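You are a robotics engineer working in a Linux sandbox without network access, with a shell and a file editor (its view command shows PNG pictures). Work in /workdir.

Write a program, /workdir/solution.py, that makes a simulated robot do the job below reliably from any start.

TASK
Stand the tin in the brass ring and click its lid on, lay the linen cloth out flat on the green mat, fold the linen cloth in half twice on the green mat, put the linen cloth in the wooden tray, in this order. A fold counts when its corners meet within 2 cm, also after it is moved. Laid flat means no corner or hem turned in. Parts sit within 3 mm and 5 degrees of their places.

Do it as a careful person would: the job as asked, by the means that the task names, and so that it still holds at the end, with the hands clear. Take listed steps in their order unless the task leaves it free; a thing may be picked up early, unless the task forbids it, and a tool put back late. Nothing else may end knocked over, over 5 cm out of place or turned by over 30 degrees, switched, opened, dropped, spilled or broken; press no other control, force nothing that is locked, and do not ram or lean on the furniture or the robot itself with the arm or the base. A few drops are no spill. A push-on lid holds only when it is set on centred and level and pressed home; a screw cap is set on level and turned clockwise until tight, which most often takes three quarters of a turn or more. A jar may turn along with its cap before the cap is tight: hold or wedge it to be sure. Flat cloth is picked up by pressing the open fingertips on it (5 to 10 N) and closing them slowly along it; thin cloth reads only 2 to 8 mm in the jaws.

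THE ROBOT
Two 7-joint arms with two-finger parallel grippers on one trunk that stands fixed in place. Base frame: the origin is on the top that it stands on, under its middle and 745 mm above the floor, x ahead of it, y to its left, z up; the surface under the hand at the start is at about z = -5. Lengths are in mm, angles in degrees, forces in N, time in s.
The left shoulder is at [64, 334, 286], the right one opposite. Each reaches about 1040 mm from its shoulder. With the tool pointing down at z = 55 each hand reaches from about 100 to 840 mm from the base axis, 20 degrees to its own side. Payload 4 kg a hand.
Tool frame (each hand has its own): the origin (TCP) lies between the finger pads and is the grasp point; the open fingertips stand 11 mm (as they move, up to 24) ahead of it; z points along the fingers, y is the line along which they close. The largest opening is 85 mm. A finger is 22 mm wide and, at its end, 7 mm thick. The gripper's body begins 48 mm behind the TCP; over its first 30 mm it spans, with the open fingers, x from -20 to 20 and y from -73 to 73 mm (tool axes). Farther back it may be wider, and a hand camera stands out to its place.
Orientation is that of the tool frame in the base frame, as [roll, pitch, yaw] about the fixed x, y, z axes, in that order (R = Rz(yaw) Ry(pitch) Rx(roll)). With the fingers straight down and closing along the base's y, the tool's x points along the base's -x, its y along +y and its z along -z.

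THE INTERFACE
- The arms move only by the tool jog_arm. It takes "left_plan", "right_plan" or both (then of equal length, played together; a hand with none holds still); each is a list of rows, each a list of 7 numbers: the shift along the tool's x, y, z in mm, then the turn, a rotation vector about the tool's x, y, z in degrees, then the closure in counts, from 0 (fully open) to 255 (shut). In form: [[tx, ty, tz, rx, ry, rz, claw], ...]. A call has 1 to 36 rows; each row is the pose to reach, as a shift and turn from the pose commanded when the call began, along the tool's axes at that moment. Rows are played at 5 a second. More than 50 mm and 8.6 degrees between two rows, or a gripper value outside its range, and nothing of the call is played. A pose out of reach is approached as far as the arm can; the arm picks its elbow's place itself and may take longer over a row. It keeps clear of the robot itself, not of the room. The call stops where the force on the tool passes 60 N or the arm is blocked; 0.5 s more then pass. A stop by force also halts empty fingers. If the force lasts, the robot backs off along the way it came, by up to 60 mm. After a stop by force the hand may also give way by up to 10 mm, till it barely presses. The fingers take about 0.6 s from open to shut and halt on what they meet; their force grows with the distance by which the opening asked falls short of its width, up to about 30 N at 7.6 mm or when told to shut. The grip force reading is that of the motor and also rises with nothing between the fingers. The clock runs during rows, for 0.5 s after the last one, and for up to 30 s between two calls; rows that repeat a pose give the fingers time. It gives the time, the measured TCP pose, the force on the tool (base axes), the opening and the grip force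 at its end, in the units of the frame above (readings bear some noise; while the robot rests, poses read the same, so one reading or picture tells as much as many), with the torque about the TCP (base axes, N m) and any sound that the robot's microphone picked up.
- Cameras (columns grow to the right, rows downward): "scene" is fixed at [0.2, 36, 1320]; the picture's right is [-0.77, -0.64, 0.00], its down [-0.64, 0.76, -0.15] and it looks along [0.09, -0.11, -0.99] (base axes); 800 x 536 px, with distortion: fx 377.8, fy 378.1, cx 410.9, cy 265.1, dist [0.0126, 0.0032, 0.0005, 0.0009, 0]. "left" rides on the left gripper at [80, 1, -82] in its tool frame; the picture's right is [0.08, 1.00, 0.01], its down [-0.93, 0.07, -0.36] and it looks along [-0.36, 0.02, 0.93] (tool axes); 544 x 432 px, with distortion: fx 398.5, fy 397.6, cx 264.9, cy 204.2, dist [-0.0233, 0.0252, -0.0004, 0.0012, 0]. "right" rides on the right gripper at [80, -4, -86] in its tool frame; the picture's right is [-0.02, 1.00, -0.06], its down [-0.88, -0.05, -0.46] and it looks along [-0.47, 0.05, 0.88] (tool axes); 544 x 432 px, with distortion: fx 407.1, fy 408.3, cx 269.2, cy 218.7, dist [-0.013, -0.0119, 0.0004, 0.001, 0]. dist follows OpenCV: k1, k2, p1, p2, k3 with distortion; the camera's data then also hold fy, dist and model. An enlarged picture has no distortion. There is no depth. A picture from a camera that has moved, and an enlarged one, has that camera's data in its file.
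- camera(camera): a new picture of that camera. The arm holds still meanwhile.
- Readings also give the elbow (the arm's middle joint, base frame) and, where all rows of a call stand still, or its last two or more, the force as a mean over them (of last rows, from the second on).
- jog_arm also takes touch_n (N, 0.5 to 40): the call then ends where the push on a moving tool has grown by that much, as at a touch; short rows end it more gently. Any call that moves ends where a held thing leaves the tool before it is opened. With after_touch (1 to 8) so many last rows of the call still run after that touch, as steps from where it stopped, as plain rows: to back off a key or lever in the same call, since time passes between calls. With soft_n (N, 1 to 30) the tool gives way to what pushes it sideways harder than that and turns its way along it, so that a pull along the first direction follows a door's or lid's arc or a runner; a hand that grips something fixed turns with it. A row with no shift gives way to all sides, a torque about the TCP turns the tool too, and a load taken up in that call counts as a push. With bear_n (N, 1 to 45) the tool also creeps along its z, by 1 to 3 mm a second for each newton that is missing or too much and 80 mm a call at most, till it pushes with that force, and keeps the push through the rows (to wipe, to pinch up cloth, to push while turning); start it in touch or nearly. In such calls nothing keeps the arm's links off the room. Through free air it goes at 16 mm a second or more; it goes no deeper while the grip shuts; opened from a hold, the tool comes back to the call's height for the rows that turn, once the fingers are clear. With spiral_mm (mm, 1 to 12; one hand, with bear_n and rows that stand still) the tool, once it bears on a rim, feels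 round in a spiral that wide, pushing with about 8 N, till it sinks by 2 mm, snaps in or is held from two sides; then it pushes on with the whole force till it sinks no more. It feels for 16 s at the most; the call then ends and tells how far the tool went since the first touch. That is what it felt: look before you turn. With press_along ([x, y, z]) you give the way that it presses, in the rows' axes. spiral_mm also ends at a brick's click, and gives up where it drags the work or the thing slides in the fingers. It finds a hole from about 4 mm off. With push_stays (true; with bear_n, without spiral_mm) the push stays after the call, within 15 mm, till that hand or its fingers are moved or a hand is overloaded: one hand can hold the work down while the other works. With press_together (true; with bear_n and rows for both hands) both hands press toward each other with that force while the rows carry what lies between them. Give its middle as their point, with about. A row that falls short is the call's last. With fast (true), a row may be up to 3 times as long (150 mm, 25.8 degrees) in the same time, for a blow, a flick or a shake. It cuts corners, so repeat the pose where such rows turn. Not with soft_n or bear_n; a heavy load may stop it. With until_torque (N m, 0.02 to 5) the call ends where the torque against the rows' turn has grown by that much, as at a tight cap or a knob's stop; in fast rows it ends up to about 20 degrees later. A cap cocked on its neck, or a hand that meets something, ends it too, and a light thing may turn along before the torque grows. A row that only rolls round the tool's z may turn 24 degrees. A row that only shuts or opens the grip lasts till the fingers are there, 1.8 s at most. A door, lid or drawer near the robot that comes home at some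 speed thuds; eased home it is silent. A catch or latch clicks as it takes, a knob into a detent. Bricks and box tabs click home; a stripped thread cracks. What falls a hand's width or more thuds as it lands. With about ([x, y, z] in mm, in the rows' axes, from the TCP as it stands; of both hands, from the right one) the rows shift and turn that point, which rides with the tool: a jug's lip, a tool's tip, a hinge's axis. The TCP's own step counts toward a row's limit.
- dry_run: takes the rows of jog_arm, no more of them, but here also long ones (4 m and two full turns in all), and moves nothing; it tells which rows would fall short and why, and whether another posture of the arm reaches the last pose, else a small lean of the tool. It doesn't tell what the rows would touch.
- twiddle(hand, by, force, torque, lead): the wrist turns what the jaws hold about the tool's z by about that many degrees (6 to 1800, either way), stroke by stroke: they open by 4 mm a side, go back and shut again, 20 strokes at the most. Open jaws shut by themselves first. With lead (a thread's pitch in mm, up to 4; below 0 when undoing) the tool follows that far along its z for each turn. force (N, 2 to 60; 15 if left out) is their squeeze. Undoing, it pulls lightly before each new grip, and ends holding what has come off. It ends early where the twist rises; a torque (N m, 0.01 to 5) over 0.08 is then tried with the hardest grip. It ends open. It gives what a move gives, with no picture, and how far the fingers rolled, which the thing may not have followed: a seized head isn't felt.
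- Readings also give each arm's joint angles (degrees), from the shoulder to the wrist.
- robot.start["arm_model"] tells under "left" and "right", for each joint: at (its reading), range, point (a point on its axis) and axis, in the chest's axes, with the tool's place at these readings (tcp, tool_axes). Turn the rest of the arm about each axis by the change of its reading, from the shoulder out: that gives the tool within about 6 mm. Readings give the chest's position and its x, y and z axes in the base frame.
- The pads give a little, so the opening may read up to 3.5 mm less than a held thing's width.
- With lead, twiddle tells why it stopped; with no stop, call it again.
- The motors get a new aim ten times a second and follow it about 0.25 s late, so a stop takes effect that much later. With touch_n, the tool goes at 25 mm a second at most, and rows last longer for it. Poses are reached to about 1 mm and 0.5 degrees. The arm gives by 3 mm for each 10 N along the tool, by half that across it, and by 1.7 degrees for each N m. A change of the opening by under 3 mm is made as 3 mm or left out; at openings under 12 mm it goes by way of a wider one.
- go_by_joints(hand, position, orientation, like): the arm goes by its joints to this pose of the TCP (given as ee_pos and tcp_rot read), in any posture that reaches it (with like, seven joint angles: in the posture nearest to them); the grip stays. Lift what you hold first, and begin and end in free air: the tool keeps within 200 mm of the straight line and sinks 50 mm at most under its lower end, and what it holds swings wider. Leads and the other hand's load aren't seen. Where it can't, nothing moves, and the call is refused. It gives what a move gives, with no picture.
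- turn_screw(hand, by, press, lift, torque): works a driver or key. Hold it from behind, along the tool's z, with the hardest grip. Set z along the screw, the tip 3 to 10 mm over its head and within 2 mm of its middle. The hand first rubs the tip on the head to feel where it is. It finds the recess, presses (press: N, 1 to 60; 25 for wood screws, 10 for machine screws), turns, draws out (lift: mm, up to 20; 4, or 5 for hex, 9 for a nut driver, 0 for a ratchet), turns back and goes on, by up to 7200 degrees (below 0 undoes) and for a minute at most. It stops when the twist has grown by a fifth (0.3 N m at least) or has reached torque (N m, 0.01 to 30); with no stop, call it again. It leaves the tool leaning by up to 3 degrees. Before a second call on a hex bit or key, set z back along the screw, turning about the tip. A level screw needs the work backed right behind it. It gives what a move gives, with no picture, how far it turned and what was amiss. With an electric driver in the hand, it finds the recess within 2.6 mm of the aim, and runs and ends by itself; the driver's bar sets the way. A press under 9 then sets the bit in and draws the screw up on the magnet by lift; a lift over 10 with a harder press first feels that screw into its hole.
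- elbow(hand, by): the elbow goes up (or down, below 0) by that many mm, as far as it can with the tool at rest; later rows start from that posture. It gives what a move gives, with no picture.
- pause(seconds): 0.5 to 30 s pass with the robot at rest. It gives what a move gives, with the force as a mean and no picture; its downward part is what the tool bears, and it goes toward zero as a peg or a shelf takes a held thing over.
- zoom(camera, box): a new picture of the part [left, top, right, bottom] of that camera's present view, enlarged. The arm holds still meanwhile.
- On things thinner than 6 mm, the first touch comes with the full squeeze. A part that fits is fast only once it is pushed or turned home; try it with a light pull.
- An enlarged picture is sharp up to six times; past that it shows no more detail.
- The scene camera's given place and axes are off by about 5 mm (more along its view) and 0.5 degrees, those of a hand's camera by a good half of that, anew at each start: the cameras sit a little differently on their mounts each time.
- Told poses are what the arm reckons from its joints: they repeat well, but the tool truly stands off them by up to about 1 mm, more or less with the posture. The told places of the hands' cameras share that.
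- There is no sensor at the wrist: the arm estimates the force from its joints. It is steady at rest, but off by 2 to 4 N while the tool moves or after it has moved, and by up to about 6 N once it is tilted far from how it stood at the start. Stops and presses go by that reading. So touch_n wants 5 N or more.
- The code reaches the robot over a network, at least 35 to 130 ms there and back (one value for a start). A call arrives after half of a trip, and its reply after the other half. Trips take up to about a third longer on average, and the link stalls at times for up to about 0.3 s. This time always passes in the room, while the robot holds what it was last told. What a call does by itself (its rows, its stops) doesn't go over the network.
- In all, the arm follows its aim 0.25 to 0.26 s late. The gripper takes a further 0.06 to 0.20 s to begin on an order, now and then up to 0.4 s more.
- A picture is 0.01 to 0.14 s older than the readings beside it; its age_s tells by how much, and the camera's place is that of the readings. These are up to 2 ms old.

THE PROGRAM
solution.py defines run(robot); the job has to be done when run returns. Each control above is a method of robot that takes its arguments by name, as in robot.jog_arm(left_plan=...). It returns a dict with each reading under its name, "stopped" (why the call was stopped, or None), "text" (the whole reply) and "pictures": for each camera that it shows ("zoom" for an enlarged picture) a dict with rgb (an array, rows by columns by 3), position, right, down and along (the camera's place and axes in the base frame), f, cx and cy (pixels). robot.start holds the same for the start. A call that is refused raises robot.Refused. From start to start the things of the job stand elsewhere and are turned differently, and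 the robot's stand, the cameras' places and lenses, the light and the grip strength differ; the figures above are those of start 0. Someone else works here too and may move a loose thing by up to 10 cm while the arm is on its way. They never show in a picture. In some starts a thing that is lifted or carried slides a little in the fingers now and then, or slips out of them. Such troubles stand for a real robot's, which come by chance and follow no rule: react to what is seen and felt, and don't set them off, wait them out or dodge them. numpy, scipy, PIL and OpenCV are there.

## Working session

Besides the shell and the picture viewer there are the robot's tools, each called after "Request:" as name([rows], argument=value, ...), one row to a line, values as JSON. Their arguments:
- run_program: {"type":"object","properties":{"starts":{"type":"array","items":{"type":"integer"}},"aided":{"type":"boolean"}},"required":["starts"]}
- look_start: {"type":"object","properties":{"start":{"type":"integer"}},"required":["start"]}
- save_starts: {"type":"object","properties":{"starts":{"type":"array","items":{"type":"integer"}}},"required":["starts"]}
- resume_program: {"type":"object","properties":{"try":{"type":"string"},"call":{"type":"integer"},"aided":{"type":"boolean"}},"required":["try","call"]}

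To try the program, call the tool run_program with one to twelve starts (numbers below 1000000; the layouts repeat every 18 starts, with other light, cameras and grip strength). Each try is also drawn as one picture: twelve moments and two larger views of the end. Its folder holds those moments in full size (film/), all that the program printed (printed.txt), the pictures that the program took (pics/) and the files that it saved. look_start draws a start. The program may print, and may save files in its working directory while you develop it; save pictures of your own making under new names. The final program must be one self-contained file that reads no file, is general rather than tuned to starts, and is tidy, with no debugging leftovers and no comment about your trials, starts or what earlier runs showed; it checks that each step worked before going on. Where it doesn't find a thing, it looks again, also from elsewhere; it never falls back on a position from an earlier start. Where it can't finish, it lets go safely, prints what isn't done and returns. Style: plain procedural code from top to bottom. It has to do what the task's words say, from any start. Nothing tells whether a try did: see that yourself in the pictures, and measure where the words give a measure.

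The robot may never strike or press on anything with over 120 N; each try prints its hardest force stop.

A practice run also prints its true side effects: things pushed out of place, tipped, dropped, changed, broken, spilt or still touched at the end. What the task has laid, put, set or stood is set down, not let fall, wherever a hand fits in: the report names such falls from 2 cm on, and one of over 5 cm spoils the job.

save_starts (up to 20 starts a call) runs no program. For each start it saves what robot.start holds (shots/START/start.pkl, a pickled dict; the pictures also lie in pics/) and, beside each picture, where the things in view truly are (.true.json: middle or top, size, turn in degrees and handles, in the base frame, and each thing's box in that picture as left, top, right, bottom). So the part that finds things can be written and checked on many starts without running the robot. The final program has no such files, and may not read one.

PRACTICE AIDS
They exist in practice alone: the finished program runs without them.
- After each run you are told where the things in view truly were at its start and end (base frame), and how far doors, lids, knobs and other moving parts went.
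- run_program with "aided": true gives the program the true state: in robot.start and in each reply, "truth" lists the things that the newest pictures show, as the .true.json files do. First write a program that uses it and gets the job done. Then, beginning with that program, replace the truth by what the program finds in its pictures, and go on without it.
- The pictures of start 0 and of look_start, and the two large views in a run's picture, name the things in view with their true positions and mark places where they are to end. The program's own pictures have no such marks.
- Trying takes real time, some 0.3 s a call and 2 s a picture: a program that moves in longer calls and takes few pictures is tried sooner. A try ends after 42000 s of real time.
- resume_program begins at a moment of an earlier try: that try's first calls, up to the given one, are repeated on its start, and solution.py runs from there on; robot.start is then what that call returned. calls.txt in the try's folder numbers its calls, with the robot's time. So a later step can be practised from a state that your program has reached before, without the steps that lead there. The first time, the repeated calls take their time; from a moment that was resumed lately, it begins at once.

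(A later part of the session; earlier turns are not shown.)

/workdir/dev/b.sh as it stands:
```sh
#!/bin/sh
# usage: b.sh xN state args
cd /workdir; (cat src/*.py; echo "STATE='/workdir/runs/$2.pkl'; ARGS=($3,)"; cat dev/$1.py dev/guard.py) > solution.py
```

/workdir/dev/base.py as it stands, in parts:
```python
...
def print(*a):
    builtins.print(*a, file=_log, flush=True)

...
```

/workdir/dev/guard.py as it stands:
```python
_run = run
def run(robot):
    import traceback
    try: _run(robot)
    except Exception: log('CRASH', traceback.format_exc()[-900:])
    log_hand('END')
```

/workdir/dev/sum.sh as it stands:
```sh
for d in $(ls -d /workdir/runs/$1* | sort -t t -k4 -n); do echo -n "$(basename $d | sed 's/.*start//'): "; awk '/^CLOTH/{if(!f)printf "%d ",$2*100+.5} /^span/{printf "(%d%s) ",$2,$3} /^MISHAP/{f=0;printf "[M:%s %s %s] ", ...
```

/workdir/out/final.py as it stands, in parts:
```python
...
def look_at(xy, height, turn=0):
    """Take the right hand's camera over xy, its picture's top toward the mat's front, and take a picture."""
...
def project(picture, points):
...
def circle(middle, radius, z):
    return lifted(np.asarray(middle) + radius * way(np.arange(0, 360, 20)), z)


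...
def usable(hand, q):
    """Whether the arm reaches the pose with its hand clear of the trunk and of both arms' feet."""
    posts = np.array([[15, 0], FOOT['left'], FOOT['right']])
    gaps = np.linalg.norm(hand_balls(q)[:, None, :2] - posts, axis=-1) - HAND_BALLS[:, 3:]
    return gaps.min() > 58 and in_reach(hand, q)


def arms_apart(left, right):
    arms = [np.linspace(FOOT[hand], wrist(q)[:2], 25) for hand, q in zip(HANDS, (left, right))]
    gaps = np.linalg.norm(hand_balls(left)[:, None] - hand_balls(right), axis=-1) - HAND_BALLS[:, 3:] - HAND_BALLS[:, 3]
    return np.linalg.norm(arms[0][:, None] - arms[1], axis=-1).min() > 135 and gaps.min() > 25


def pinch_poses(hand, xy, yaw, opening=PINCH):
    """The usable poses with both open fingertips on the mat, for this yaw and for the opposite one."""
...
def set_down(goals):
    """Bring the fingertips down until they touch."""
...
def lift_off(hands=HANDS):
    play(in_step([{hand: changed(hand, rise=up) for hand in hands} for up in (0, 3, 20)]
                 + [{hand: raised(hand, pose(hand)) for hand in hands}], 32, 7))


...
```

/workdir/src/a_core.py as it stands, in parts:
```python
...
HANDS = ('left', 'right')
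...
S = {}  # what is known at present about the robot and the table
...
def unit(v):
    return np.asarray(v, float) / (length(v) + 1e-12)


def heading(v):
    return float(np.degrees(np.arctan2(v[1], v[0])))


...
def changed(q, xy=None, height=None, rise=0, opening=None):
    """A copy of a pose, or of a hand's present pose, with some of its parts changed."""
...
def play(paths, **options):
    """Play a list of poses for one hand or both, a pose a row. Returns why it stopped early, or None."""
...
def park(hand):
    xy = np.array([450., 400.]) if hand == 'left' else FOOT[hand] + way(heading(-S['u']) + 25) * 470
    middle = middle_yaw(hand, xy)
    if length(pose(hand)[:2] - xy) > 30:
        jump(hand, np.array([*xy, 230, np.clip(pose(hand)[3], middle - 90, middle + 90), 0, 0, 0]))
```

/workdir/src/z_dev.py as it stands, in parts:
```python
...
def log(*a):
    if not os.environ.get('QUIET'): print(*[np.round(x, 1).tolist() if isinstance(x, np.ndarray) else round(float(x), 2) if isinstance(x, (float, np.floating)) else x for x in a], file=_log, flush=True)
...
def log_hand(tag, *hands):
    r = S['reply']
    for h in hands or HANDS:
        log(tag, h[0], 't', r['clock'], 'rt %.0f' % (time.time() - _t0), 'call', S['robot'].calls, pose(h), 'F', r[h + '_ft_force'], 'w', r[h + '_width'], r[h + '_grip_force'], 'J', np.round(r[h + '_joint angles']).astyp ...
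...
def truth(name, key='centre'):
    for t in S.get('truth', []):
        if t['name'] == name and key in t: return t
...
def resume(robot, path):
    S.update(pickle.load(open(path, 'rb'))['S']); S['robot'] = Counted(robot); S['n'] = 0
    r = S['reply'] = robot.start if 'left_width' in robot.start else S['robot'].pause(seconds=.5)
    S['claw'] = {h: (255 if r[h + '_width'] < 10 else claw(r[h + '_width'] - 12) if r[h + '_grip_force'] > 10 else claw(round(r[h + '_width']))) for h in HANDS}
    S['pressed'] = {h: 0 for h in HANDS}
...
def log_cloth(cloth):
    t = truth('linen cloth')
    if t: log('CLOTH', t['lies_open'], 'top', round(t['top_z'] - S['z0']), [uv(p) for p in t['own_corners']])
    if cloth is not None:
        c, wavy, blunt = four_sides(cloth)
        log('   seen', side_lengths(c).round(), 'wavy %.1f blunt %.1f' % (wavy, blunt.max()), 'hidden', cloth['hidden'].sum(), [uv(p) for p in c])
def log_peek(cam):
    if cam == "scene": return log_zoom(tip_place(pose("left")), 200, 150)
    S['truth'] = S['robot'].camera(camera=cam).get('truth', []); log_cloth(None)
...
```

```bash
cd /workdir; sh dev/sum.sh 055; python3 dev/lay.py 055; cd dev; python3 kink.py 055; python3 t16.py 055
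```

```text
126: tin lid  28 F 33 [M:cloth slipped hand] 30 (181g) 53 SLIP [M:cloth was hand] 31 (395g) 27 (309g) 35 (210g) 36 SH 22 (158g) 25 (282g) 32 (219g) 51 (291O) 77 PB 89 (299I) 77 (308O) 80 PB 99 (318I) 94 (312I) 91 (306O) 75 PB 88 (328I) 83 (283O) 71 PI 78 PI 51 (308O) 28 <<GiveUp: the cloth was not found>> t=1475 rt=3093
128: tin lid  25 F 32 (228g) 27 (219g) 27 (333g) 23 (316g) 27 SH 26 (209g) 26 (317g) 52 (305O) 81 PB 87 (290I) 90 (287I) 98 (303I) 97 (301I) 93 (306O) 79 PB 91 (265g) 69 (278O) 78 PB 88 (290I) 96 [M:cloth slipped hand] 31 (205g) 60 (290O) 66 PB 82 (256g) 79 (262g) 72 (267g) 59 SH 31 << RuntimeError('dev time limit')>> <<RuntimeError: dev time limit>> t=1658 rt=3314
129: tin lid  27 F 31 [M:cloth slipped hand] 29 (324g) 48 (253g) 63 (306I) 79 PB 80 (311I) 74 (306O) 73 PB 96 (310I) 95 (321O) 80 PB 93 (311I) 91 (332g) 79 (316O) 75 PB 97 FOLD1 {[-5 -3] w3 b3 G19} [M:cloth slipped hand] 33 (285g) 40 (276g) 42 (288g) 47 (303g) 67 (310O) 76 PB 95 (317I) 96 (306O) 75 PB 97 << RuntimeError('dev time limit')>> <<RuntimeError: dev time limit>> t=1697 rt=3305
132: tin lid  30 F 40 (235g) 79 (305O) 76 PB 90 (296I) 95 FOLD1 {[-5 -8] w8 b4 G15} {shift -2.5 -1 -1.5} {shift 5.5 1 -2} {shift -17.5 3 -2} FOLD2 {[1 4 4 9] w8 b7 G25} {[6 5] w5 b6 G25} {[5 5] w3 b6 G25} {[5 5] w3 b7 G24} [M:folded cloth edge] 25 PI 25 [M:cloth slipped hand] 32 (209g) 38 (219g) 46 (329g) 36 (220g) 60 SLIP [M:cloth was hand] 41 (307g) 42 (252g) 51 (282I) 80 (292I) 90 (303I) 92 (311I) 94 (312O) 78 PB 95 FOLD1 {[-1 -4] w6 b6 G32} {shift -5 -1 -2.5} {shift -4 -1.5 -1} {shift -3.5 -1.5 0.5} FOLD2 {[8 -1 1 9] w8 b8 G33} {[-1 10] w2 b5 G32} << RuntimeError('dev time limit')>> <<RuntimeError: dev time limit>> t=1726 rt=3311
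133: tin lid  27 F 29 (391g) 44 PI 61 PI 63 (312O) 72 PB 94 (302I) 88 (296I) 93 (317O) 78 PB 92 (305I) 95 FOLD1 {[-5 -9] w5 b5 G21} {shift 4.5 1 -5} {shift 5 -0.5 -6.5} {shift 5.5 -1 -4} FOLD2 {[7 5 2 5] w2 b5 G23} {[3 7] w3 b3 G25} {[3 6] w2 b3 G25} TRAY {[5 2 2 3] w6 b5 G25} t=960 rt=1637
134: tin lid  31 F SLIP [M:move with stopped] 49 F 30 (259g) 42 (251g) 27 (210g) 25 (194g) 25 (238g) 22 SH 27 (252g) 41 (229g) 25 (325g) 32 (286g) 42 (313g) 45 (272g) 57 (310I) 60 (312I) 59 (393g) 36 F 42 (366g) 40 SH 31 (315g) 40 << RuntimeError('dev time limit')>> <<RuntimeError: dev time limit>> t=1323 rt=3303
136: tin lid  23 F 26 (225g) 64 [M:fingers got cloth] 62 (214g) 57 (241g) 62 (263g) 53 SH 34 (279g) 50 (311O) 74 PB 86 (301I) 98 FOLD1 {[-1 -4] w2 b4 G11} {shift -2.5 -3.5 0.5} {shift -3 -3.5 1.5} {shift -2.5 -3.5 1.5} FOLD2 {[12 -6 5 4] w6 b9 G28} {[-16 37] w12 b28 G27} [M:folded cloth's meet] 26 PI 26 (157g) 42 (334g) 76 PI 53 (301O) 73 PB 99 FOLD1 {[-17 -6] w6 b7 G15} [M:folded cloth's meet] 47 PI 37 [M:fingers got cloth] 37 [M:cloth slipped hand] 28 (240g) 35 [M:fingers got cloth] 36 SH 38 (369g) 48 [M:fingers got cloth] 50 (308g) 34 (324g) 24 << RuntimeError('dev time limit')>> <<RuntimeError: dev time limit>> t=1728 rt=3303
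138: tin lid  28 F 31 [M:cloth slipped hand] 30 (301g) 41 (233g) 43 (210g) 42 (264g) 30 (310g) 34 SH 38 (228g) 84 (311O) 69 PB 95 FOLD1 {[-5 2] w6 b1 G25} {shift -14.5 -18 13.5} {shift -13.5 -17.5 13} {shift -12.5 -16.5 15.5} FOLD2 {[30 -7 -18 12] w9 b14 G90} [M:folded cloth's meet] 24 (128g) 45 (151g) 59 (284g) 52 (266g) 71 (314O) 68 PB 90 (306O) 75 PB 94 (313O) 70 PB 97 (306I) 87 (292g) 75 (312O) 75 PB 97 << RuntimeError('dev time limit')>> <<RuntimeError: dev time limit>> t=1609 rt=3303
140: tin SLIP tin tin lid  27 F 23 (265g) 46 (254g) 41 [M:fingers got cloth] 40 (294g) 42 (340g) 63 (287O) 73 PB 95 FOLD1 {[4 -2] w4 b4 G18} {shift -7 -6.5 1.5} {shift -7.5 -8 1} {shift -7.5 -8.5 -0.5} FOLD2 {[10 -2 -17 5] w3 b5 G46} [M:folded cloth's meet] 24 [M:fingers got cloth] 24 (131g) 51 (206g) 49 (304O) 71 PB 96 (313I) 90 (289I) 84 (295O) 74 PB 86 (301I) 88 (294O) 80 PB 94 (312O) 78 PB 85 (317O) 66 PB 93 (269g) 72 (297I) 68 (315O) 77 PB 89 (258g) << RuntimeError('dev time limit')>> <<RuntimeError: dev time limit>> t=1762 rt=3300
141: tin spiral lid  28 F 31 (224g) 37 (271g) 25 (192g) 26 (267g) 52 [M:fingers got cloth] 50 (213g) 67 (325O) 48 PI 65 PB 89 (300I) 87 (268g) 76 (306O) 75 PB 90 (271g) 67 (287O) 70 PB 88 (310I) 86 (281O) 76 PB 91 (310I) 95 (306I) 83 (310O) 81 PB 94 (309I) 87 (310I) 72 (309O) 81 PB 96 << RuntimeError('dev time limit')>> <<RuntimeError: dev time limit>> t=1668 rt=3309
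142: tin SLIP tin lid  25 F 44 (284g) 76 (311O) 81 PB 91 (303I) 100 FOLD1 {[-4 -5] w4 b2 G9} {shift -1 -4 -1.5} {shift -1 -5 -1} {shift -1.5 -5 0} FOLD2 {[9 -8 -7 5] w6 b8 G30} {[-7 10] w3 b3 G31} {[-7 8] w4 b3 G30} [M:folded cloth edge] 25 PI 25 [M:fingers got cloth] 26 (134g) 61 (303O) 78 PB 88 (307I) 95 (317I) 89 (284I) 94 SLIP [M:cloth was hand] 45 (245g) 73 (292O) 72 PB 94 FOLD1 {[-1 -4] w3 b5 G8} {shift 3 0 -4.5} {shift 2.5 -2 -4.5} {shift 2.5 -1.5 -3} FOLD2 {[9 -2 4 4] w6 b7 G13} {[4 10] w4 b6 G14} OOR OOR TRAY {[-0 5 1 11] w2 b4 G11} t=1498 rt=2753
143: tin lid  29 F 39 (223g) 88 (279O) 78 PB 94 (309O) 74 PB 97 (314I) 98 (312I) 97 (297O) 78 PB 98 (309I) 90 (298O) 78 PB 91 (308O) 71 PB 96 [M:fingers got cloth] 96 (306I) 96 (310I) 97 (316O) 80 PB 100 (311O) 76 PB 99 FOLD1 {[-4 2] w14 b16 G19} [M:folded cloth's meet] 50 PI 49 (320I) 58 (282O) 76 PB 95 (299I) 86 (297I) 94 (300O) 74 PB 97 FOLD1 {[-1 -5] w12 b12 G27} [M:folded cloth's meet] 49 PI 49 << RuntimeError('dev time limit')>> <<RuntimeError: dev time limit>> t=1795 rt=3300
129 L 3  97 | 1-2 -14, 12 4-3  -6, -9 rear -270 front 40,31
132 L 6  95 | 1-2  -3, -8 4-3 -11,  9 rear -299 front 25,34 | T60/18 moved   0,-15 F2 top-low  -8,  7 4-3  -9, -3 G25
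132 L 6  95 | 1-2   2, 12 4-3 -15, 26 rear -301 front 15,41 | T60/19 moved   1,  4 F2 top-low -10,-14 4-3 -14,-12 G33
133 L 7  95 | 1-2  -7,-12 4-3  -4,-14 rear -302 front 38,24 | T60/34 moved   1,-13 F2 top-low   4,  9 4-3  -4, 20 G23 | T G25
136 L10  98 | 1-2  -6, -5 4-3  -5, -7 rear -303 front 35,28 | T60/44 moved  -4,  1 F2 top-low  -7,-21 4-3 -17,  8 G28
136 L10  99 | 1-2  12,  6 4-3  -7,  5 rear -308 front 21,26
138 L12  95 | 1-2   6,  9 4-3  -8, -1 rear -277 front 33,32 | T60/43 moved -15, 10 F2 top-low -15, 12 4-3  -5, 90 G90
140 L14  95 | 1-2  -1, 10 4-3 -12,  3 rear -298 front 24,27 | T60/38 moved  -2,  9 F2 top-low  -7, -1 4-3  -6, 45 G45
142 L16 100 | 1-2  -3, -7 4-3  -3, -7 rear -303 front 37,30 | T60/36 moved   1, -2 F2 top-low -11,-14 4-3   1, 17 G29
142 L16  94 | 1-2  -5, -5 4-3  -1, -4 rear -293 front 36,32 | T60/36 moved  -2,-11 F2 top-low   0,  0 4-3   0, 12 G12 | T G11
143 L17  99 | 1-2 -11,-16 4-3  -8, -7 rear -312 front 24,17
143 L17  97 | 1-2 -14,-12 4-3 -26, -4 rear -302 front 25,21
min0 8 z>=5: 0.25  z>=9: 0.00 off>=12: 0.62
min10 15 z>=5: 0.20  z>=9: 0.07 off>=12: 0.40
min20 34 z>=5: 0.21  z>=9: 0.18 off>=12: 0.50
min30 35 z>=5: 0.43  z>=9: 0.06 off>=12: 0.29
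min40 20 z>=5: 0.20  z>=9: 0.20 off>=12: 0.45
min50 4 z>=5: 0.25  z>=9: 0.25 off>=12: 0.75
n1 10 z>=5: 0.30  z>=9: 0.20 off>=12: 0.30
n2 13 z>=5: 0.46  z>=9: 0.15 off>=12: 0.23
n3 93 z>=5: 0.25  z>=9: 0.11 off>=12: 0.47
 132 | under top   1, -1 | taken low   0,  0 top-tip  18, 12 sh -2.5 | look low   0,  0 sh  5.5 sh-17.5 | down low  -2,-16 top-tip  18,  0 z 27 | end low   0,-15 top-tip  10,-44 top-low  -8,  8
 132 | under top   0, -2 | taken low   0,  1 top-tip  13, 10 sh -5.0 | look low   0,  0 sh -4.0 sh -3.5 | down low   2,  6 top-tip  14,  0 z 25 | end low   1,  4 top-tip  12,-23 top-low -10,-14
 133 | under top   0, -2 | taken low   1,  1 top-tip  20, 14 sh  4.5 | look low   0,  0 sh  5.0 sh  5.5 | down low   3, -2 top-tip  20,  0 z 28 | end low   2,-13 top-tip  16,-30 top-low   4,  9
 136 | under top  -1,  0 | taken low  -2,  4 top-tip  17, 16 sh -2.5 | look low  -2,  4 sh -3.0 sh -2.5 | down low  -4,  2 top-tip  17,  0 z 33 | end low  -4,  1 top-tip   8,-55 top-low  -8,-22
 138 | under top   0, -9 | taken low -16, 13 top-tip  13, 10 sh-14.5 | look low -16, 12 sh-13.5 sh-12.5 | down low -18, 10 top-tip  12,  4 z 23 | end low -16, 10 top-tip   8,-22 top-low -15, 12
 140 | under top  -2, -1 | taken low  -2,  6 top-tip   9, 12 sh -7.0 | look low  -2,  6 sh -7.5 sh -7.5 | down low  -5, 10 top-tip   9,  0 z 27 | end low  -2, 10 top-tip   7,-20 top-low  -7, -1
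 142 | under top  -2,  0 | taken low   0,  2 top-tip  16, 20 sh -1.0 | look low   0,  5 sh -1.0 sh -1.5 | down low   1, -2 top-tip  16,  0 z 33 | end low   2, -2 top-tip  12,-52 top-low -12,-14
 142 | under top  -1, -3 | taken low   0,  0 top-tip  20, 14 sh  3.0 | look low   0,  1 sh  2.5 sh  2.5 | down low  -3,  2 top-tip  20,  0 z 28 | end low  -2,-11 top-tip  14,-40 top-low   0,  0
```

```bash
cd /workdir && cp -r src src_055 && cp src_053/e_cloth.py src_053/f_fold.py src/ && cd dev && cat > t17.py <<'E'
import sys,glob,re,numpy as np
rows=[]
for pat in sys.argv[1].split(','):
  for r in sorted(glob.glob(f'/workdir/runs/{pat}_*'),key=lambda r:int(r.split('start')[1])):
    want=None; last=None
    for l in open(r+'/log.txt'):
        if l.startswith('CLOTH'):
            P=np.array(eval(l[l.index('[['):]),float); op=float(l.split()[1])
            if want:
                Q=P[order]; F=flat[order][:,:2]; n=np.linalg.norm
                skew=(n(F[0]-F[2])-n(F[1]-F[3]))/1.414
                a,b=Q[0]-Q[1],Q[3]-Q[2]
                print(r[14:],'sides',np.round(n(F-np.roll(F,-1,0),axis=1)),'skew %5.1f'%skew,' s',a[1],b[1],' du',a[0],b[0],'z',flat[order][:,2]); rows.append((skew,(a[1]+b[1])/2,a[0]-b[0])); want=None
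            last=P
        elif l.startswith('FOLD1') and last is not None:
            flat=last; order=[np.argmax(last[:,:2]@d) for d in ([-1,1],[-1,-1],[1,-1],[1,1])]; want=1
R=np.array(rows); print(np.corrcoef(R.T).round(2)); A=np.c_[R[:,0],R[:,2],np.ones(len(R))]; c=np.linalg.lstsq(A,R[:,1],rcond=None)[0]; print(c,np.std(R[:,1]),np.std(R[:,1]-A@c))
E
python3 t17.py 048,052,053,055
```

```text
052_start91 sides [330. 333. 336. 328.] skew  -7.5  s 6.0 2.0  du -6.0 -5.0 z [10.  0.  0.  0.]
052_start92 sides [321. 331. 328. 326.] skew  -0.0  s -7.0 -12.0  du -24.0 -6.0 z [1. 3. 1. 9.]
052_start93 sides [332. 318. 335. 331.] skew  -5.0  s 0.0 4.0  du -4.0 -4.0 z [0. 0. 2. 0.]
052_start94 sides [332. 317. 334. 328.] skew  -8.6  s 3.0 4.0  du -4.0 -7.0 z [4. 0. 2. 0.]
052_start95 sides [332. 325. 330. 331.] skew  -3.9  s 9.0 10.0  du -1.0 -6.0 z [6. 0. 8. 0.]
052_start96 sides [330. 333. 317. 325.] skew  -1.6  s 6.0 3.0  du 2.0 -10.0 z [3. 0. 0. 9.]
052_start97 sides [305. 331. 333. 317.] skew  -6.5  s 15.0 -5.0  du -17.0 -5.0 z [15.  4.  4.  1.]
052_start99 sides [329. 327. 323. 321.] skew   1.0  s -5.0 -8.0  du -5.0 -5.0 z [0. 0. 0. 7.]
052_start101 sides [335. 336. 337. 332.] skew  -2.0  s 4.0 0.0  du -5.0 -4.0 z [0. 2. 0. 2.]
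052_start102 sides [333. 333. 327. 322.] skew  -2.5  s 15.0 -1.0  du -28.0 -5.0 z [1. 2. 1. 1.]
052_start107 sides [332. 316. 334. 331.] skew   7.5  s -5.0 4.0  du 5.0 -7.0 z [1. 3. 1. 1.]
053_start111 sides [310. 323. 334. 330.] skew -11.7  s 13.0 18.0  du 0.0 -5.0 z [0. 6. 0. 4.]
053_start111 sides [330. 326. 323. 326.] skew   0.5  s 5.0 0.0  du -3.0 -12.0 z [2. 4. 0. 2.]
053_start114 sides [312. 323. 330. 329.] skew   1.9  s 2.0 7.0  du -2.0 -6.0 z [10.  0.  4.  0.]
053_start121 sides [324. 330. 326. 335.] skew -11.6  s 9.0 13.0  du -1.0 -2.0 z [1. 1. 1. 1.]
053_start122 sides [331. 329. 333. 331.] skew   7.0  s -10.0 -6.0  du -4.0 -2.0 z [ 5.  6.  0. 11.]
053_start123 sides [332. 334. 329. 329.] skew   0.0  s -2.0 -5.0  du -9.0 -6.0 z [2. 1. 1. 4.]
053_start124 sides [330. 332. 327. 330.] skew   3.7  s -3.0 -5.0  du -4.0 -8.0 z [0. 2. 0. 9.]
055_start129 sides [318. 324. 331. 322.] skew  -9.5  s 12.0 -9.0  du -14.0 -6.0 z [0. 6. 0. 5.]
055_start132 sides [328. 313. 324. 330.] skew   0.5  s -8.0 9.0  du -3.0 -11.0 z [ 0.  5.  0. 10.]
055_start132 sides [330. 311. 323. 327.] skew -14.9  s 12.0 26.0  du 2.0 -15.0 z [ 0.  0. 12.  2.]
055_start133 sides [315. 329. 324. 321.] skew  11.2  s -12.0 -14.0  du -7.0 -4.0 z [ 5. 17.  6.  1.]
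055_start136 sides [331. 330. 329. 328.] skew   6.0  s -5.0 -7.0  du -6.0 -5.0 z [1. 7. 2. 1.]
055_start136 sides [332. 329. 326. 325.] skew  -0.2  s 6.0 5.0  du 12.0 -7.0 z [ 1. 12.  1.  3.]
055_start138 sides [321. 311. 332. 323.] skew -11.0  s 9.0 -1.0  du 6.0 -8.0 z [16.  2.  1.  1.]
055_start140 sides [333. 322. 334. 331.] skew  -7.9  s 10.0 3.0  du -1.0 -12.0 z [4. 4. 1. 1.]
055_start142 sides [332. 334. 334. 332.] skew   4.0  s -7.0 -7.0  du -3.0 -3.0 z [1. 1. 1. 2.]
055_start142 sides [325. 320. 329. 319.] skew   1.8  s -5.0 -4.0  du -5.0 -1.0 z [5. 7. 2. 1.]
055_start143 sides [329. 325. 330. 327.] skew   7.4  s -16.0 -7.0  du -11.0 -8.0 z [3. 0. 6. 0.]
055_start143 sides [326. 316. 331. 327.] skew   1.0  s -12.0 -4.0  du -14.0 -26.0 z [1. 0. 5. 0.]
[[ 1.   -0.82 -0.15]
 [-0.82  1.    0.32]
 [-0.15  0.32  1.  ]]
[-0.919827    0.16860509 -1.01123259] 7.601461847712073 4.110918099308052
```

```bash
cd /workdir/dev && cat > t18.py <<'E'
import sys,glob,re,numpy as np
n=np.linalg.norm
for pat in sys.argv[1].split(','):
  for r in sorted(glob.glob(f'/workdir/runs/{pat}_*'),key=lambda r:int(r.split('start')[1])):
    s=''; act=''; fresh=False
    for l in open(r+'/log.txt'):
        if l.startswith('span'): act+=l.split()[2]; fresh=True
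        if l.startswith('CLOTH'):
            F=np.array(eval(l[l.index('[['):]),float); op=float(l.split()[1])
            if op>=.93 and fresh:
                d=[n(F[0]-F[2])-474,n(F[1]-F[3])-474]; s+=' %s:%d(%+d,%+d)'%(act if len(act)<4 else len(act),op*100+.5,*np.round(d)); act=''; fresh=False
    print(r[14:].replace('start',''),s)
E
python3 t18.py 052,053,055
```

```text
052_90  ggO:95(-17,-8) I:98(-7,-9) O:99(-5,-5) I:99(-7,-4) O:100(-7,+0) I:99(-7,-10) O:94(-25,-31) O:97(-9,-40) 4:97(-7,-16) 9:98(-13,-10) I:98(-4,-6) O:98(-5,-4) IO:100(-8,-21)
052_91  ggO:98(-2,-25) O:99(+0,-21) I:96(-4,-31) I:98(+0,-10)
052_92  ggO:93(-24,-20) I:93(-28,-18) I:93(-27,-17) O:95(-12,-12)
052_93  gO:98(-12,-5)
052_94  gO:96(-16,-4)
052_95  4:96(-5,-11)
052_96  gI:96(-14,-11)
052_97  4:97(-10,-32) I:97(-7,-33) O:97(-5,-31) O:99(-6,-32) I:97(-15,-24)
052_99  gOI:96(-14,-15)
052_101  ggO:100(+1,-2)
052_102  ggO:98(-10,-9) I:98(-5,-11) gO:99(-5,-9) O:98(-7,-11)
052_107  gO:99(-15,-4)
053_108  5:99(-6,-6) I:98(+3,-9) I:98(-2,-13) O:100(+0,-6) O:100(-2,-10)
053_110  6:100(+1,-11) I:98(+0,-33) O:100(-2,-24) gO:100(-1,-23) I:94(-9,-32) I:100(-4,-16) I:96(+2,-31) O:99(-1,-15)
053_111  ggO:94(-14,-28) 5:93(-19,-18) gI:93(-2,-64) I:93(-3,-45)
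053_114  gI:94(-40,-13)
053_116  9:95(-12,-52) O:96(-9,-57) O:94(-12,-63) I:96(-7,-59) I:96(-4,-60) I:97(-4,-60)
053_118  10:93(-13,-34) I:95(-13,-26)
053_120 
053_121  ggO:93(-6,-23) I:95(-6,-18) I:96(-4,-17)
053_122  6:96(-8,-23) I:96(-5,-16)
053_123  ggO:99(-6,-2) I:98(-4,-1)
053_124  6:97(-5,-14)
053_125  ggO:99(-7,-22) IO:98(-9,-23) O:99(-2,-14) I:99(-7,-15) I:99(-4,-18) I:100(-4,-16) O:93(-23,-38)
055_126  10:99(-5,-35) I:94(-12,-76)
055_128  9:98(-7,-10) I:97(-4,-38) I:93(-16,-57) 4:96(-14,-41)
055_129  5:96(-14,-33) I:95(-12,-35) O:93(-64,-32) IgO:97(-9,-23) 5:95(-19,-26) I:96(-16,-26) O:97(-10,-20)
055_132  gOI:95(-16,-16) 10:94(-8,-38) O:95(-7,-28)
055_133  gO:94(-7,-35) II:93(-15,-29) OI:95(-11,-26)
055_134 
055_136  7:98(-4,-12) ggO:99(-10,-10)
055_138  7:95(-12,-27) 6:94(-14,-78) O:97(-13,-27) IgO:97(-8,-36)
055_140  5:95(-2,-13) ggO:96(-11,-7) 5:94(-26,-50) OO:93(-44,-79)
055_141  14:95(-14,-32) IO:94(-25,-18) IIO:96(-29,-36)
055_142  gOI:100(+0,-6) gOI:95(-11,-30) II:94(-41,-30) gO:94(-15,-18)
055_143  gO:94(-9,-25) O:97(-7,-17) I:98(-3,-45) I:97(-3,-51) O:98(-9,-22) IOO:96(-19,-13) I:96(-11,-32) I:97(-7,-43) O:100(-5,-15) O:99(-5,-16) IO:95(-19,-24) II:94(-27,-60) O:97(-14,-15)
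```

```bash
cd /workdir && diff src_052/e_cloth.py src/e_cloth.py; diff src_052/d_clothsee.py src/d_clothsee.py | grep '^<'; sh dev/sum.sh 052 | cut -c1-150; sh dev/sum.sh 048 | cut -c1-150
```

```text
269a270,276
> def stroking(hand, reach):
>     """Rows that open the shut jaws on the cloth: one fingertip holds it down while the other strokes it by `reach`."""
>     q = pose(hand)
>     return [changed(q, q[:2] + unit(reach) * w / 2, opening=w, rise=tip_ahead(w) - tip_ahead(0) - 1.5)
>             for w in (0, *np.linspace(13, length(reach), 7))]
> 
> 
271,272c278
<     """Set the fingertips on the mat and open them toward the rear, which strokes the pinched ridges out."""
<     rows = {}
---
>     """Stroke out the two pinched ridges toward the rear."""
275,279c281
<     for hand in HANDS:
<         q = pose(hand)
<         rows[hand] = [changed(q, q[:2] + w * (SIDE[hand] * S['u'] / 20 - S['v'] / 2), opening=w,
<                               rise=tip_ahead(w) - tip_ahead(0) - 1.5) for w in (0, *np.linspace(13, PINCH + 3, 5))]
<     play(rows)
---
>     play({hand: stroking(hand, (PINCH + 3) * (SIDE[hand] * S['u'] / 10 - S['v'])) for hand in HANDS})
362,383c364,365
< def stroke_out(corner, middle):
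<     """Hold the cloth down in its middle and stroke a kinked corner outward. False if the hands cannot get there."""
<     outward = unit(corner - middle)
<     stroking, holding = HANDS if outward @ S['u'] > 0 else HANDS[::-1]
<     for end, hold in product(pinch_poses(stroking, corner + outward * 16, heading(outward) + 90, 0),
<                              pinch_poses(holding, middle, heading(S['u']), 0)):
<         goals = {stroking: changed(end, end[:2] - outward * 68), holding: hold}
<         if usable(stroking, goals[stroking]) and arms_apart(goals['left'], goals['right']) and tray_room(tip_place(end)) > 15:
<             log('stroke', uv(corner))
<             set_down(goals)
<             play({holding: [changed(holding, rise=-12)],
<                   stroking: [changed(stroking, pose(stroking)[:2] + outward * max(d, 0), rise=-1.5) for d in range(-8, 69, 4)]})
<             lift_off()
<             return True
<     return False
< 
< 
< def flat_corners(cloth, patience):
<     """The corners of the cloth if it lies flat and wholly on the mat, else None.
< 
<     Waves that stay however often the cloth is spread are put up with as the patience (1 to 0) runs out.
<     """
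---
> def unevenness(cloth, side):
>     """How far the cloth is from a square with this side on the open mat. Below 1, no corner or hem is turned in."""
387,389c369
<     faults = np.array([wavy, blunt.max(), np.ptp(sides), skew, CLOTH_SIDE - sides.mean()])
<     flat = (faults < np.array([13, 11, 28, 32, 20]) - patience * np.array([4, 3, 7, 8, 13])).all()
<     return corners if flat and cloth['hidden'].sum() < 15 else None
---
>     return max(wavy / 9, blunt.max() / 8, np.ptp(sides) / 21, skew / 24, (side - sides.mean()) / 7, cloth['hidden'].sum() / 15)
393,394c373,377
<     """Spread the cloth again and again, from other sides when that gains nothing, until it lies flat."""
<     widest, tried, nearly_flat, kinked = 0, [], 0, 0
---
>     """Spread the cloth again and again, from other sides when that gains nothing, until it lies flat.
> 
>     Each time that it comes out nearly flat, a little more of what is left is put down to its own size and waves.
>     """
>     widest, tried, nearly_flat = 0, [], 0
401,402c384,385
<             corners = flat_corners(cloth, max(1 - nearly_flat / 12, 0))
<             if corners is not None:
---
>             if unevenness(cloth, CLOTH_SIDE - nearly_flat) < min(1 + nearly_flat / 25, 1.4):
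>                 corners = four_sides(cloth)[0]
405c388
<             area, (corners, _, blunt) = cloth['mask'].sum(), four_sides(cloth)
---
>             area = cloth['mask'].sum()
418,423c401
<             if area > 104000:
<                 nearly_flat += 1
<                 kinked = kinked + 1 if 9.5 < blunt.max() < 24 else 0
<                 if kinked > 1 and stroke_out(corners[blunt.argmax()], cloth['middle']):
<                     kinked, tried = 0, []
<                     continue
---
>             nearly_flat += area > 104000
< def find_cloth(picture, middle):
<     view = plan_view(picture, middle, 400, S['z0'] + 2)
<     free = open_mat(view)
<     """The cloth on the mat as seen from above, or None. If a part of it is out of view, look again."""
<     best = None
<         cloth = find_cloth(look_at(aim, height), spot(S['work'], -175))
<         if best is None or cloth['hidden'].sum() < best['hidden'].sum():
<             best = cloth
<         if unseen.sum() < 8:
<         aim = aim + unit(cloth['edge'][unseen].mean(0) - aim) * 50
<     log_cloth(best)
<     return best
101: tin lid  31 F 41 [M:fingers got cloth] 41 (253g) 51 (302g) 88 (305O) 82 PB 100 FOLD1 {[3 -1] w3 b1 G6} FOLD2 {[-2 -2 -3 1] w2 b3 G9} {[-2 0] w2 b
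102: tin lid {edge -0} 28 F 37 (312g) 45 (287g) 83 (309O) 82 PB 98 (306I) 98 (280g) 87 (306O) 79 PB 99 PB 99 (316O) 78 PB 98 FOLD1 {[-1 3] w2 b3 G32} 
107: tin lid  29 F 37 (218g) 78 (315O) 79 PB 99 FOLD1 {[-1 2] w4 b4 G8} FOLD2 {[8 -1 3 3] w4 b4 G32} SLIP {[5 10] w4 b3 G35} TRAY {[-14 -14 -24 -14] w
90: tin lid  28 F 33 (354g) 33 (223g) 65 (307O) 77 PB 95 (311I) 98 (313O) 81 PB 99 (306I) 99 (308O) 81 PB 100 (310I) 99 (306O) 75 PB 94 (289O) 79 PB 9
91: tin lid spiral  27 F 32 [M:fingers got cloth] 33 (279g) 49 [M:cloth slipped hand] 39 (275g) 63 (309O) 78 PB 98 (304O) 80 PB 99 (289I) 96 s(303I) F
92: tin lid SLIP lid  25 F 38 [M:cloth slipped hand] 37 (215g) 82 (297g) 84 (300O) 77 PB 93 (310I) 93 (306I) 93 (293O) 78 PB 95 FOLD1 {[-8 -2] w10 b6 
93: tin spiral lid  27 F 29 (250g) 63 (301O) 77 PB 98 FOLD1 {[-2 -2] w4 b4 G7} FOLD2 {[3 4 12 8] w12 b8 G23} {[16 7] w20 b16 G34} [M:folded cloth edge
94: tin lid  25 F [M:fingers got cloth] 26 F 29 (217g) 60 (309O) 77 PB 96 FOLD1 {[-1 3] w3 b3 G10} FOLD2 {[-2 -1 3 6] w2 b3 G11} {[3 2] w2 b3 G14} TRA
95: tin lid  27 F 54 SLIP [M:cloth was hand] 33 (190g) 37 (293g) 41 (298g) 68 (308O) 79 PB 96 FOLD1 {[-0 -1] w2 b2 G15} FOLD2 REF {[8 1 -0 7] w3 b4 G1
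96: tin lid SLIP lid spiral  30 F 34 [M:cloth slipped hand] 31 [M:cloth slipped hand] 33 (343g) 58 (291I) 96 FOLD1 {[1 -1] w5 b3 G13} FOLD2 {[-1 -2 3 
97: tin lid  27 F 31 (259g) 35 (231g) 75 (332g) 84 (304I) 97 (309I) 97 (304O) 81 PB 97 (308O) 81 PB 99 s(310I) FOLD1 {[3 1] w3 b3 G22} FOLD2 REF {[4 -
99: tin lid  26 F 50 (219g) 70 (279O) 74 PB 90 (300I) 96 FOLD1 {[-3 -9] w7 b3 G14} FOLD2 {[-1 0 2 4] w4 b4 G19} {[5 -0] w2 b3 G21} TRAY {[-1 2 1 -2] w
50: FOLD1 {[-2 -3] w3 b1 G7} FOLD2 {[1 -2 0 2] w1 b4 G8} {[2 4] w2 b3 G9} TRAY {[-4 1 -2 -3] w4 b5 G6} t=720 rt=450
```

```bash
cd /workdir && cat dev/x20.py; ls runs/054*/pics | grep png | tr '\n' ' '; cat runs/054*/log.txt | grep CLOTH | cut -c1-120; cd dev; python3 cl_view.py '053_start116@-7:,053_start110@-16::2' 5 : 215
```

```text
def tc(): return np.array(truth('linen cloth')['own_corners'])
def close_up(k):
    xy = tc()[k, :2]; park('left'); shot = look_at(xy + unit(tc().mean(0)[:2] - xy) * 15, 200); log_cloth(None)
    px = project(shot, circle(xy + unit(tc().mean(0)[:2] - xy) * 25, 50, S['z0'])); lo = np.maximum(px.min(0), 0); hi = px.max(0)
    S['robot'].zoom(camera='right', box=[int(lo[0]), int(lo[1]), int(hi[0]), int(hi[1])])
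def press_on(k, backs, press):
    P = tc()[:, :2]; outward = unit(P[k] - P.mean(0)); xy = P[k] - outward * backs[0]
    q = min(pinch_poses('right', xy, heading(outward) + 90, 0), key=lambda q: abs(q[3] - 220))
    jump('right', raised('right', q))
    for b in backs:
        p = changed(q, q[:2] - outward * (b - backs[0]))
        move('right', changed(p, rise=18)); move('right', changed(p, rise=-press), changed(p, rise=-press), step=3); log_hand('pressed', 'right'); log_peek('right')
        move('right', changed(p, rise=22), step=5); log('lifted'); log_peek('right')
    lift_off(['right'])
def run(robot):
    resume(robot, STATE); log_peek('right')
    for k in (0, 1, 2):
        close_up(k); press_on(k, (25, 12, 0), 7); close_up(k)
301_right.png 302_right.png 304_right.png 305_zoom.png 312_right.png 314_right.png 317_right.png 319_right.png 322_right.png 324_right.png 328_right.png 329_zoom.png 332_right.png 333_zoom.png 340_right.png 342_right.png 345_right.png 347_right.png 350_right.png 352_right.png 356_right.png 357_zoom.png 360_right.png 361_zoom.png 368_right.png 370_right.png 373_right.png 375_right.png 378_right.png 380_right.png 384_right.png 385_zoom.png CLOTH 0.96 top 15 [[-156, -348, 6], [-152, -25, 7], [179, -24, 5], [160, -351, 0]]
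CLOTH 0.96 top 15 [[-156, -348, 6], [-152, -25, 7], [179, -24, 5], [160, -351, 0]]
CLOTH 0.95 top 15 [[-157, -347, 3], [-152, -25, 7], [179, -24, 5], [160, -351, 0]]
CLOTH 0.95 top 15 [[-155, -348, 6], [-152, -25, 7], [179, -24, 5], [160, -351, 0]]
CLOTH 0.95 top 15 [[-155, -348, 0], [-152, -25, 7], [179, -24, 5], [160, -351, 0]]
CLOTH 0.95 top 15 [[-155, -348, 6], [-152, -25, 7], [179, -24, 5], [160, -351, 0]]
CLOTH 0.96 top 15 [[-155, -348, 0], [-152, -25, 7], [179, -24, 5], [160, -351, 0]]
CLOTH 0.96 top 15 [[-155, -348, 5], [-152, -25, 7], [179, -24, 5], [160, -351, 0]]
CLOTH 0.96 top 15 [[-155, -348, 5], [-152, -25, 7], [179, -24, 5], [160, -351, 0]]
CLOTH 0.96 top 15 [[-155, -348, 5], [-152, -25, 7], [179, -24, 5], [160, -351, 0]]
CLOTH 0.96 top 8 [[-155, -348, 5], [-152, -23, 2], [179, -24, 5], [160, -351, 0]]
CLOTH 0.96 top 11 [[-155, -348, 5], [-151, -24, 8], [179, -24, 5], [160, -351, 0]]
CLOTH 0.96 top 8 [[-155, -348, 5], [-154, -23, 0], [179, -24, 5], [160, -351, 0]]
CLOTH 0.96 top 11 [[-155, -348, 5], [-152, -24, 8], [179, -24, 5], [160, -351, 0]]
CLOTH 0.96 top 8 [[-155, -348, 5], [-153, -22, 0], [179, -24, 5], [160, -351, 0]]
CLOTH 0.96 top 11 [[-155, -348, 5], [-152, -24, 8], [179, -24, 5], [160, -351, 0]]
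CLOTH 0.96 top 11 [[-155, -348, 5], [-152, -24, 8], [179, -24, 5], [160, -351, 0]]
CLOTH 0.96 top 11 [[-155, -348, 5], [-152, -24, 8], [179, -24, 5], [160, -351, 0]]
CLOTH 0.96 top 11 [[-155, -348, 5], [-152, -24, 8], [180, -23, 0], [160, -351, 0]]
CLOTH 0.96 top 11 [[-155, -348, 5], [-152, -24, 8], [179, -24, 4], [160, -351, 0]]
CLOTH 0.96 top 11 [[-155, -348, 5], [-152, -24, 8], [180, -23, 0], [160, -351, 0]]
CLOTH 0.96 top 11 [[-155, -348, 5], [-152, -24, 8], [179, -24, 4], [160, -351, 0]]
CLOTH 0.96 top 11 [[-155, -348, 5], [-152, -24, 8], [179, -22, 0], [160, -351, 0]]
CLOTH 0.96 top 11 [[-155, -348, 5], [-152, -24, 8], [180, -23, 5], [160, -351, 0]]
CLOTH 0.96 top 11 [[-155, -348, 5], [-152, -24, 8], [180, -23, 5], [160, -351, 0]]
```

View /workdir/out/m1.png

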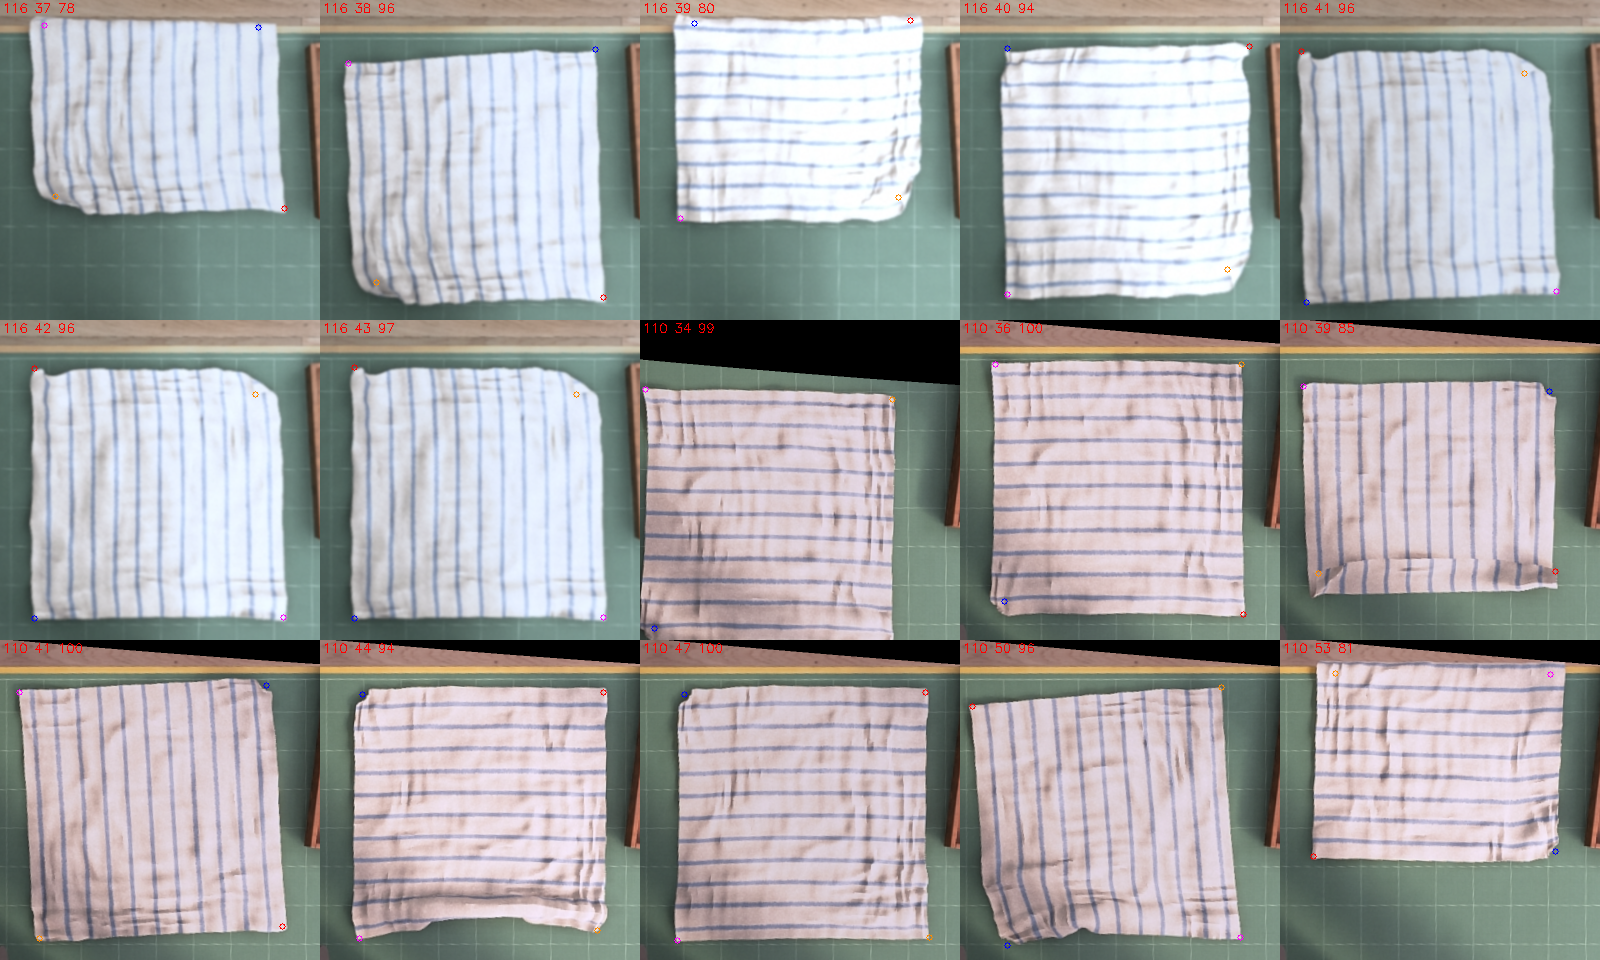

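```bash
cd /workdir && grep -l "^stroke " runs/0[45]*/log.txt | grep -v 053 | while read f; do echo $f; grep -A3 -B3 "^stroke " $f | grep "CLOTH\|^stroke" | cut -c1-120 | head -12; done; grep -n "snap\|CLOTH\|FOLD" runs/055_start133/log.txt | tail -42 | head -22 | cut -c1-120;  grep -n "snap\|CLOTH\|FOLD" runs/055_start143/log.txt | sed -n 22,48p | cut -c1-120
```

```text
runs/052_start90/log.txt
CLOTH 0.91 top 25 [[-183, -28, 0], [145, -25, 7], [150, -305, 0], [-168, -353, 13]]
stroke [-182, -366]
CLOTH 0.88 top 23 [[-217, -82, 0], [110, -64, 7], [96, -334, 0], [-210, -393, 13]]
runs/052_start91/log.txt
CLOTH 0.96 top 16 [[156, -351, 0], [154, -18, 0], [-180, -22, 0], [-150, -340, 6]]
stroke [-178, -341]
CLOTH 0.89 top 18 [[126, -367, 0], [148, -32, 0], [-186, -45, 0], [-136, -355, 12]]
runs/052_start97/log.txt
CLOTH 0.99 top 15 [[156, -348, 5], [146, -15, 3], [-181, -23, 1], [-151, -342, 13]]
stroke [-171, -357]
CLOTH 0.93 top 19 [[114, -377, 5], [111, -47, 3], [-197, -72, 1], [-182, -384, 14]]
174:  snap 39 cloth call 303 t 684.4
175:  snap 40 cloth call 305 t 686.5
176:CLOTH 0.92 top 17 [[162, -345, 5], [137, -35, 1], [-189, -52, 3], [-162, -362, 17]]
185:  snap 41 cloth call 329 t 746.7
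186:  snap 42 cloth call 331 t 748.8
187:CLOTH 0.95 top 17 [[170, -354, 6], [151, -31, 1], [-170, -39, 5], [-159, -354, 17]]
195:FOLD1
196:  snap 43 cloth call 349 t 794.4
197:CLOTH 0.48 top 27 [[61, 38, 2], [57, 24, 0], [53, -302, 2], [60, -290, 17]]
204:CLOTH 0.48 top 27 [[63, 35, 21], [56, 22, 15], [53, -302, 2], [60, -290, 18]]
205:CLOTH 0.48 top 27 [[63, 35, 21], [56, 22, 15], [53, -302, 2], [60, -290, 18]]
208:CLOTH 0.47 top 27 [[63, 37, 16], [56, 24, 8], [53, -302, 2], [62, -288, 17]]
209:CLOTH 0.47 top 27 [[63, 37, 16], [56, 24, 8], [53, -302, 2], [62, -288, 17]]
210:  snap 44 over call 360 t 819.5
211:  snap 45 over call 361 t 819.5
213:CLOTH 0.26 top 86 [[67, -236, 86], [60, -235, 71], [53, -302, 2], [60, -290, 17]]
214:  snap 46 over call 363 t 821.8
215:  snap 47 over call 364 t 821.8
217:CLOTH 0.25 top 82 [[71, -270, 81], [63, -269, 67], [53, -304, 2], [62, -291, 17]]
218:  snap 48 over call 366 t 823.6
219:  snap 49 over call 367 t 823.6
221:CLOTH 0.25 top 67 [[72, -270, 66], [64, -270, 52], [53, -304, 1], [62, -293, 17]]
73:  snap 21  call 76 t 162.4
79:  snap 22 cloth call 85 t 188.5
80:CLOTH 0.29 top 60 [[-324, -403, 0], [-261, -311, 12], [-248, -554, 0], [-373, -533, 0]]
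81:  snap 23 heap call 87 t 191.2
86:  snap 24 cloth call 99 t 221.4
87:CLOTH 0.39 top 53 [[102, -125, 8], [-146, -145, 3], [41, -148, 0], [207, -236, 2]]
96:  snap 25 cloth call 122 t 280.2
97:CLOTH 0.88 top 34 [[171, -323, 4], [-131, -383, 34], [-207, -83, 13], [101, -29, 0]]
106:  snap 26 cloth call 141 t 336.3
107:CLOTH 0.78 top 32 [[158, 26, -65], [150, -229, 31], [-170, -239, 4], [-142, 2, 4]]
114:  snap 27 cloth call 156 t 368.8
115:CLOTH 0.94 top 15 [[174, -33, 5], [172, -351, 12], [-156, -361, 5], [-148, -36, 0]]
124:  snap 28 cloth call 176 t 425.8
125:CLOTH 0.74 top 15 [[162, -235, 4], [-152, -234, 12], [-162, 6, -82], [155, -1, -81]]
132:  snap 29 cloth call 191 t 458.3
133:CLOTH 0.97 top 14 [[156, -362, 3], [-161, -361, 11], [-175, -32, 6], [151, -27, 0]]
142:  snap 30 cloth call 214 t 522.8
143:CLOTH 0.98 top 12 [[-171, -358, 5], [-161, -33, 3], [167, -30, 5], [150, -329, 0]]
152:  snap 31 cloth call 235 t 572.7
153:CLOTH 0.97 top 13 [[-176, -360, 4], [-149, -36, 2], [179, -50, 5], [135, -350, 0]]
162:  snap 32 cloth call 254 t 627.0
163:CLOTH 0.78 top 10 [[-183, -238, 4], [-164, 9, -60], [147, 10, -74], [138, -233, 0]]
170:  snap 33 cloth call 269 t 659.0
171:CLOTH 0.98 top 15 [[-168, -353, 5], [-156, -27, 0], [163, -27, 15], [158, -352, 0]]
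180:  snap 34 cloth call 292 t 720.3
181:CLOTH 0.9 top 17 [[-169, -353, 3], [-161, -37, 0], [160, -39, 14], [152, -321, 0]]
190:  snap 35 cloth call 310 t 775.8
```

```bash
cd /workdir && cat > dev/x21.py <<'E'
def tc(): return np.array(truth('linen cloth')['own_corners'])
def close_up(k):
    xy = tc()[k, :2]; park('left'); shot = look_at(xy + unit(tc().mean(0)[:2] - xy) * 15, 200); log_cloth(None)
    px = project(shot, circle(xy + unit(tc().mean(0)[:2] - xy) * 15, 50, S['z0'])); lo = np.maximum(px.min(0), 0); hi = px.max(0)
    S['robot'].zoom(camera='right', box=[int(lo[0]), int(lo[1]), int(hi[0]), int(hi[1])])
def stroke(k, hold_press, stroke_press, wide, back=20, far=48):
    P = tc()[:, :2]; middle = P.mean(0); outward = unit(P[k] - middle)
    s, h = HANDS if outward @ S['u'] > 0 else HANDS[::-1]
    for end, hold in product(pinch_poses(s, P[k] + outward * (far - back), heading(outward) + 90, 0), pinch_poses(h, middle - outward * 60, heading(outward) + 90, wide)):
        goals = {s: changed(end, end[:2] - outward * far), h: hold}
        if usable(s, goals[s]) and arms_apart(goals['left'], goals['right']): break
    log('STROKE', k, hold_press, stroke_press, wide)
    set_down(goals); log_hand('down')
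    play({h: [changed(h, rise=-hold_press)] * 3, s: [changed(s, rise=-stroke_press)] * 3}); log_hand('pressed')
    for _ in range(3):
        q = changed(s, rise=-S['pressed'][s])
        play({s: [changed(q, q[:2] + outward * d) for d in np.linspace(0, far / 3, 5)]}); log_hand('moved'); log_peek(s)
    lift_off(); log_peek(s)
def run(robot):
    resume(robot, STATE); log_peek('right')
    close_up(3)
    stroke(2, 2.5, .5, 42, 60)
    stroke(2, 6, 1.5, 42, 60)
    stroke(3, 6, .7, 42)
    close_up(3)
E
sh dev/b.sh x21 055_start143/snap31 0
```

```text
(no output)
```

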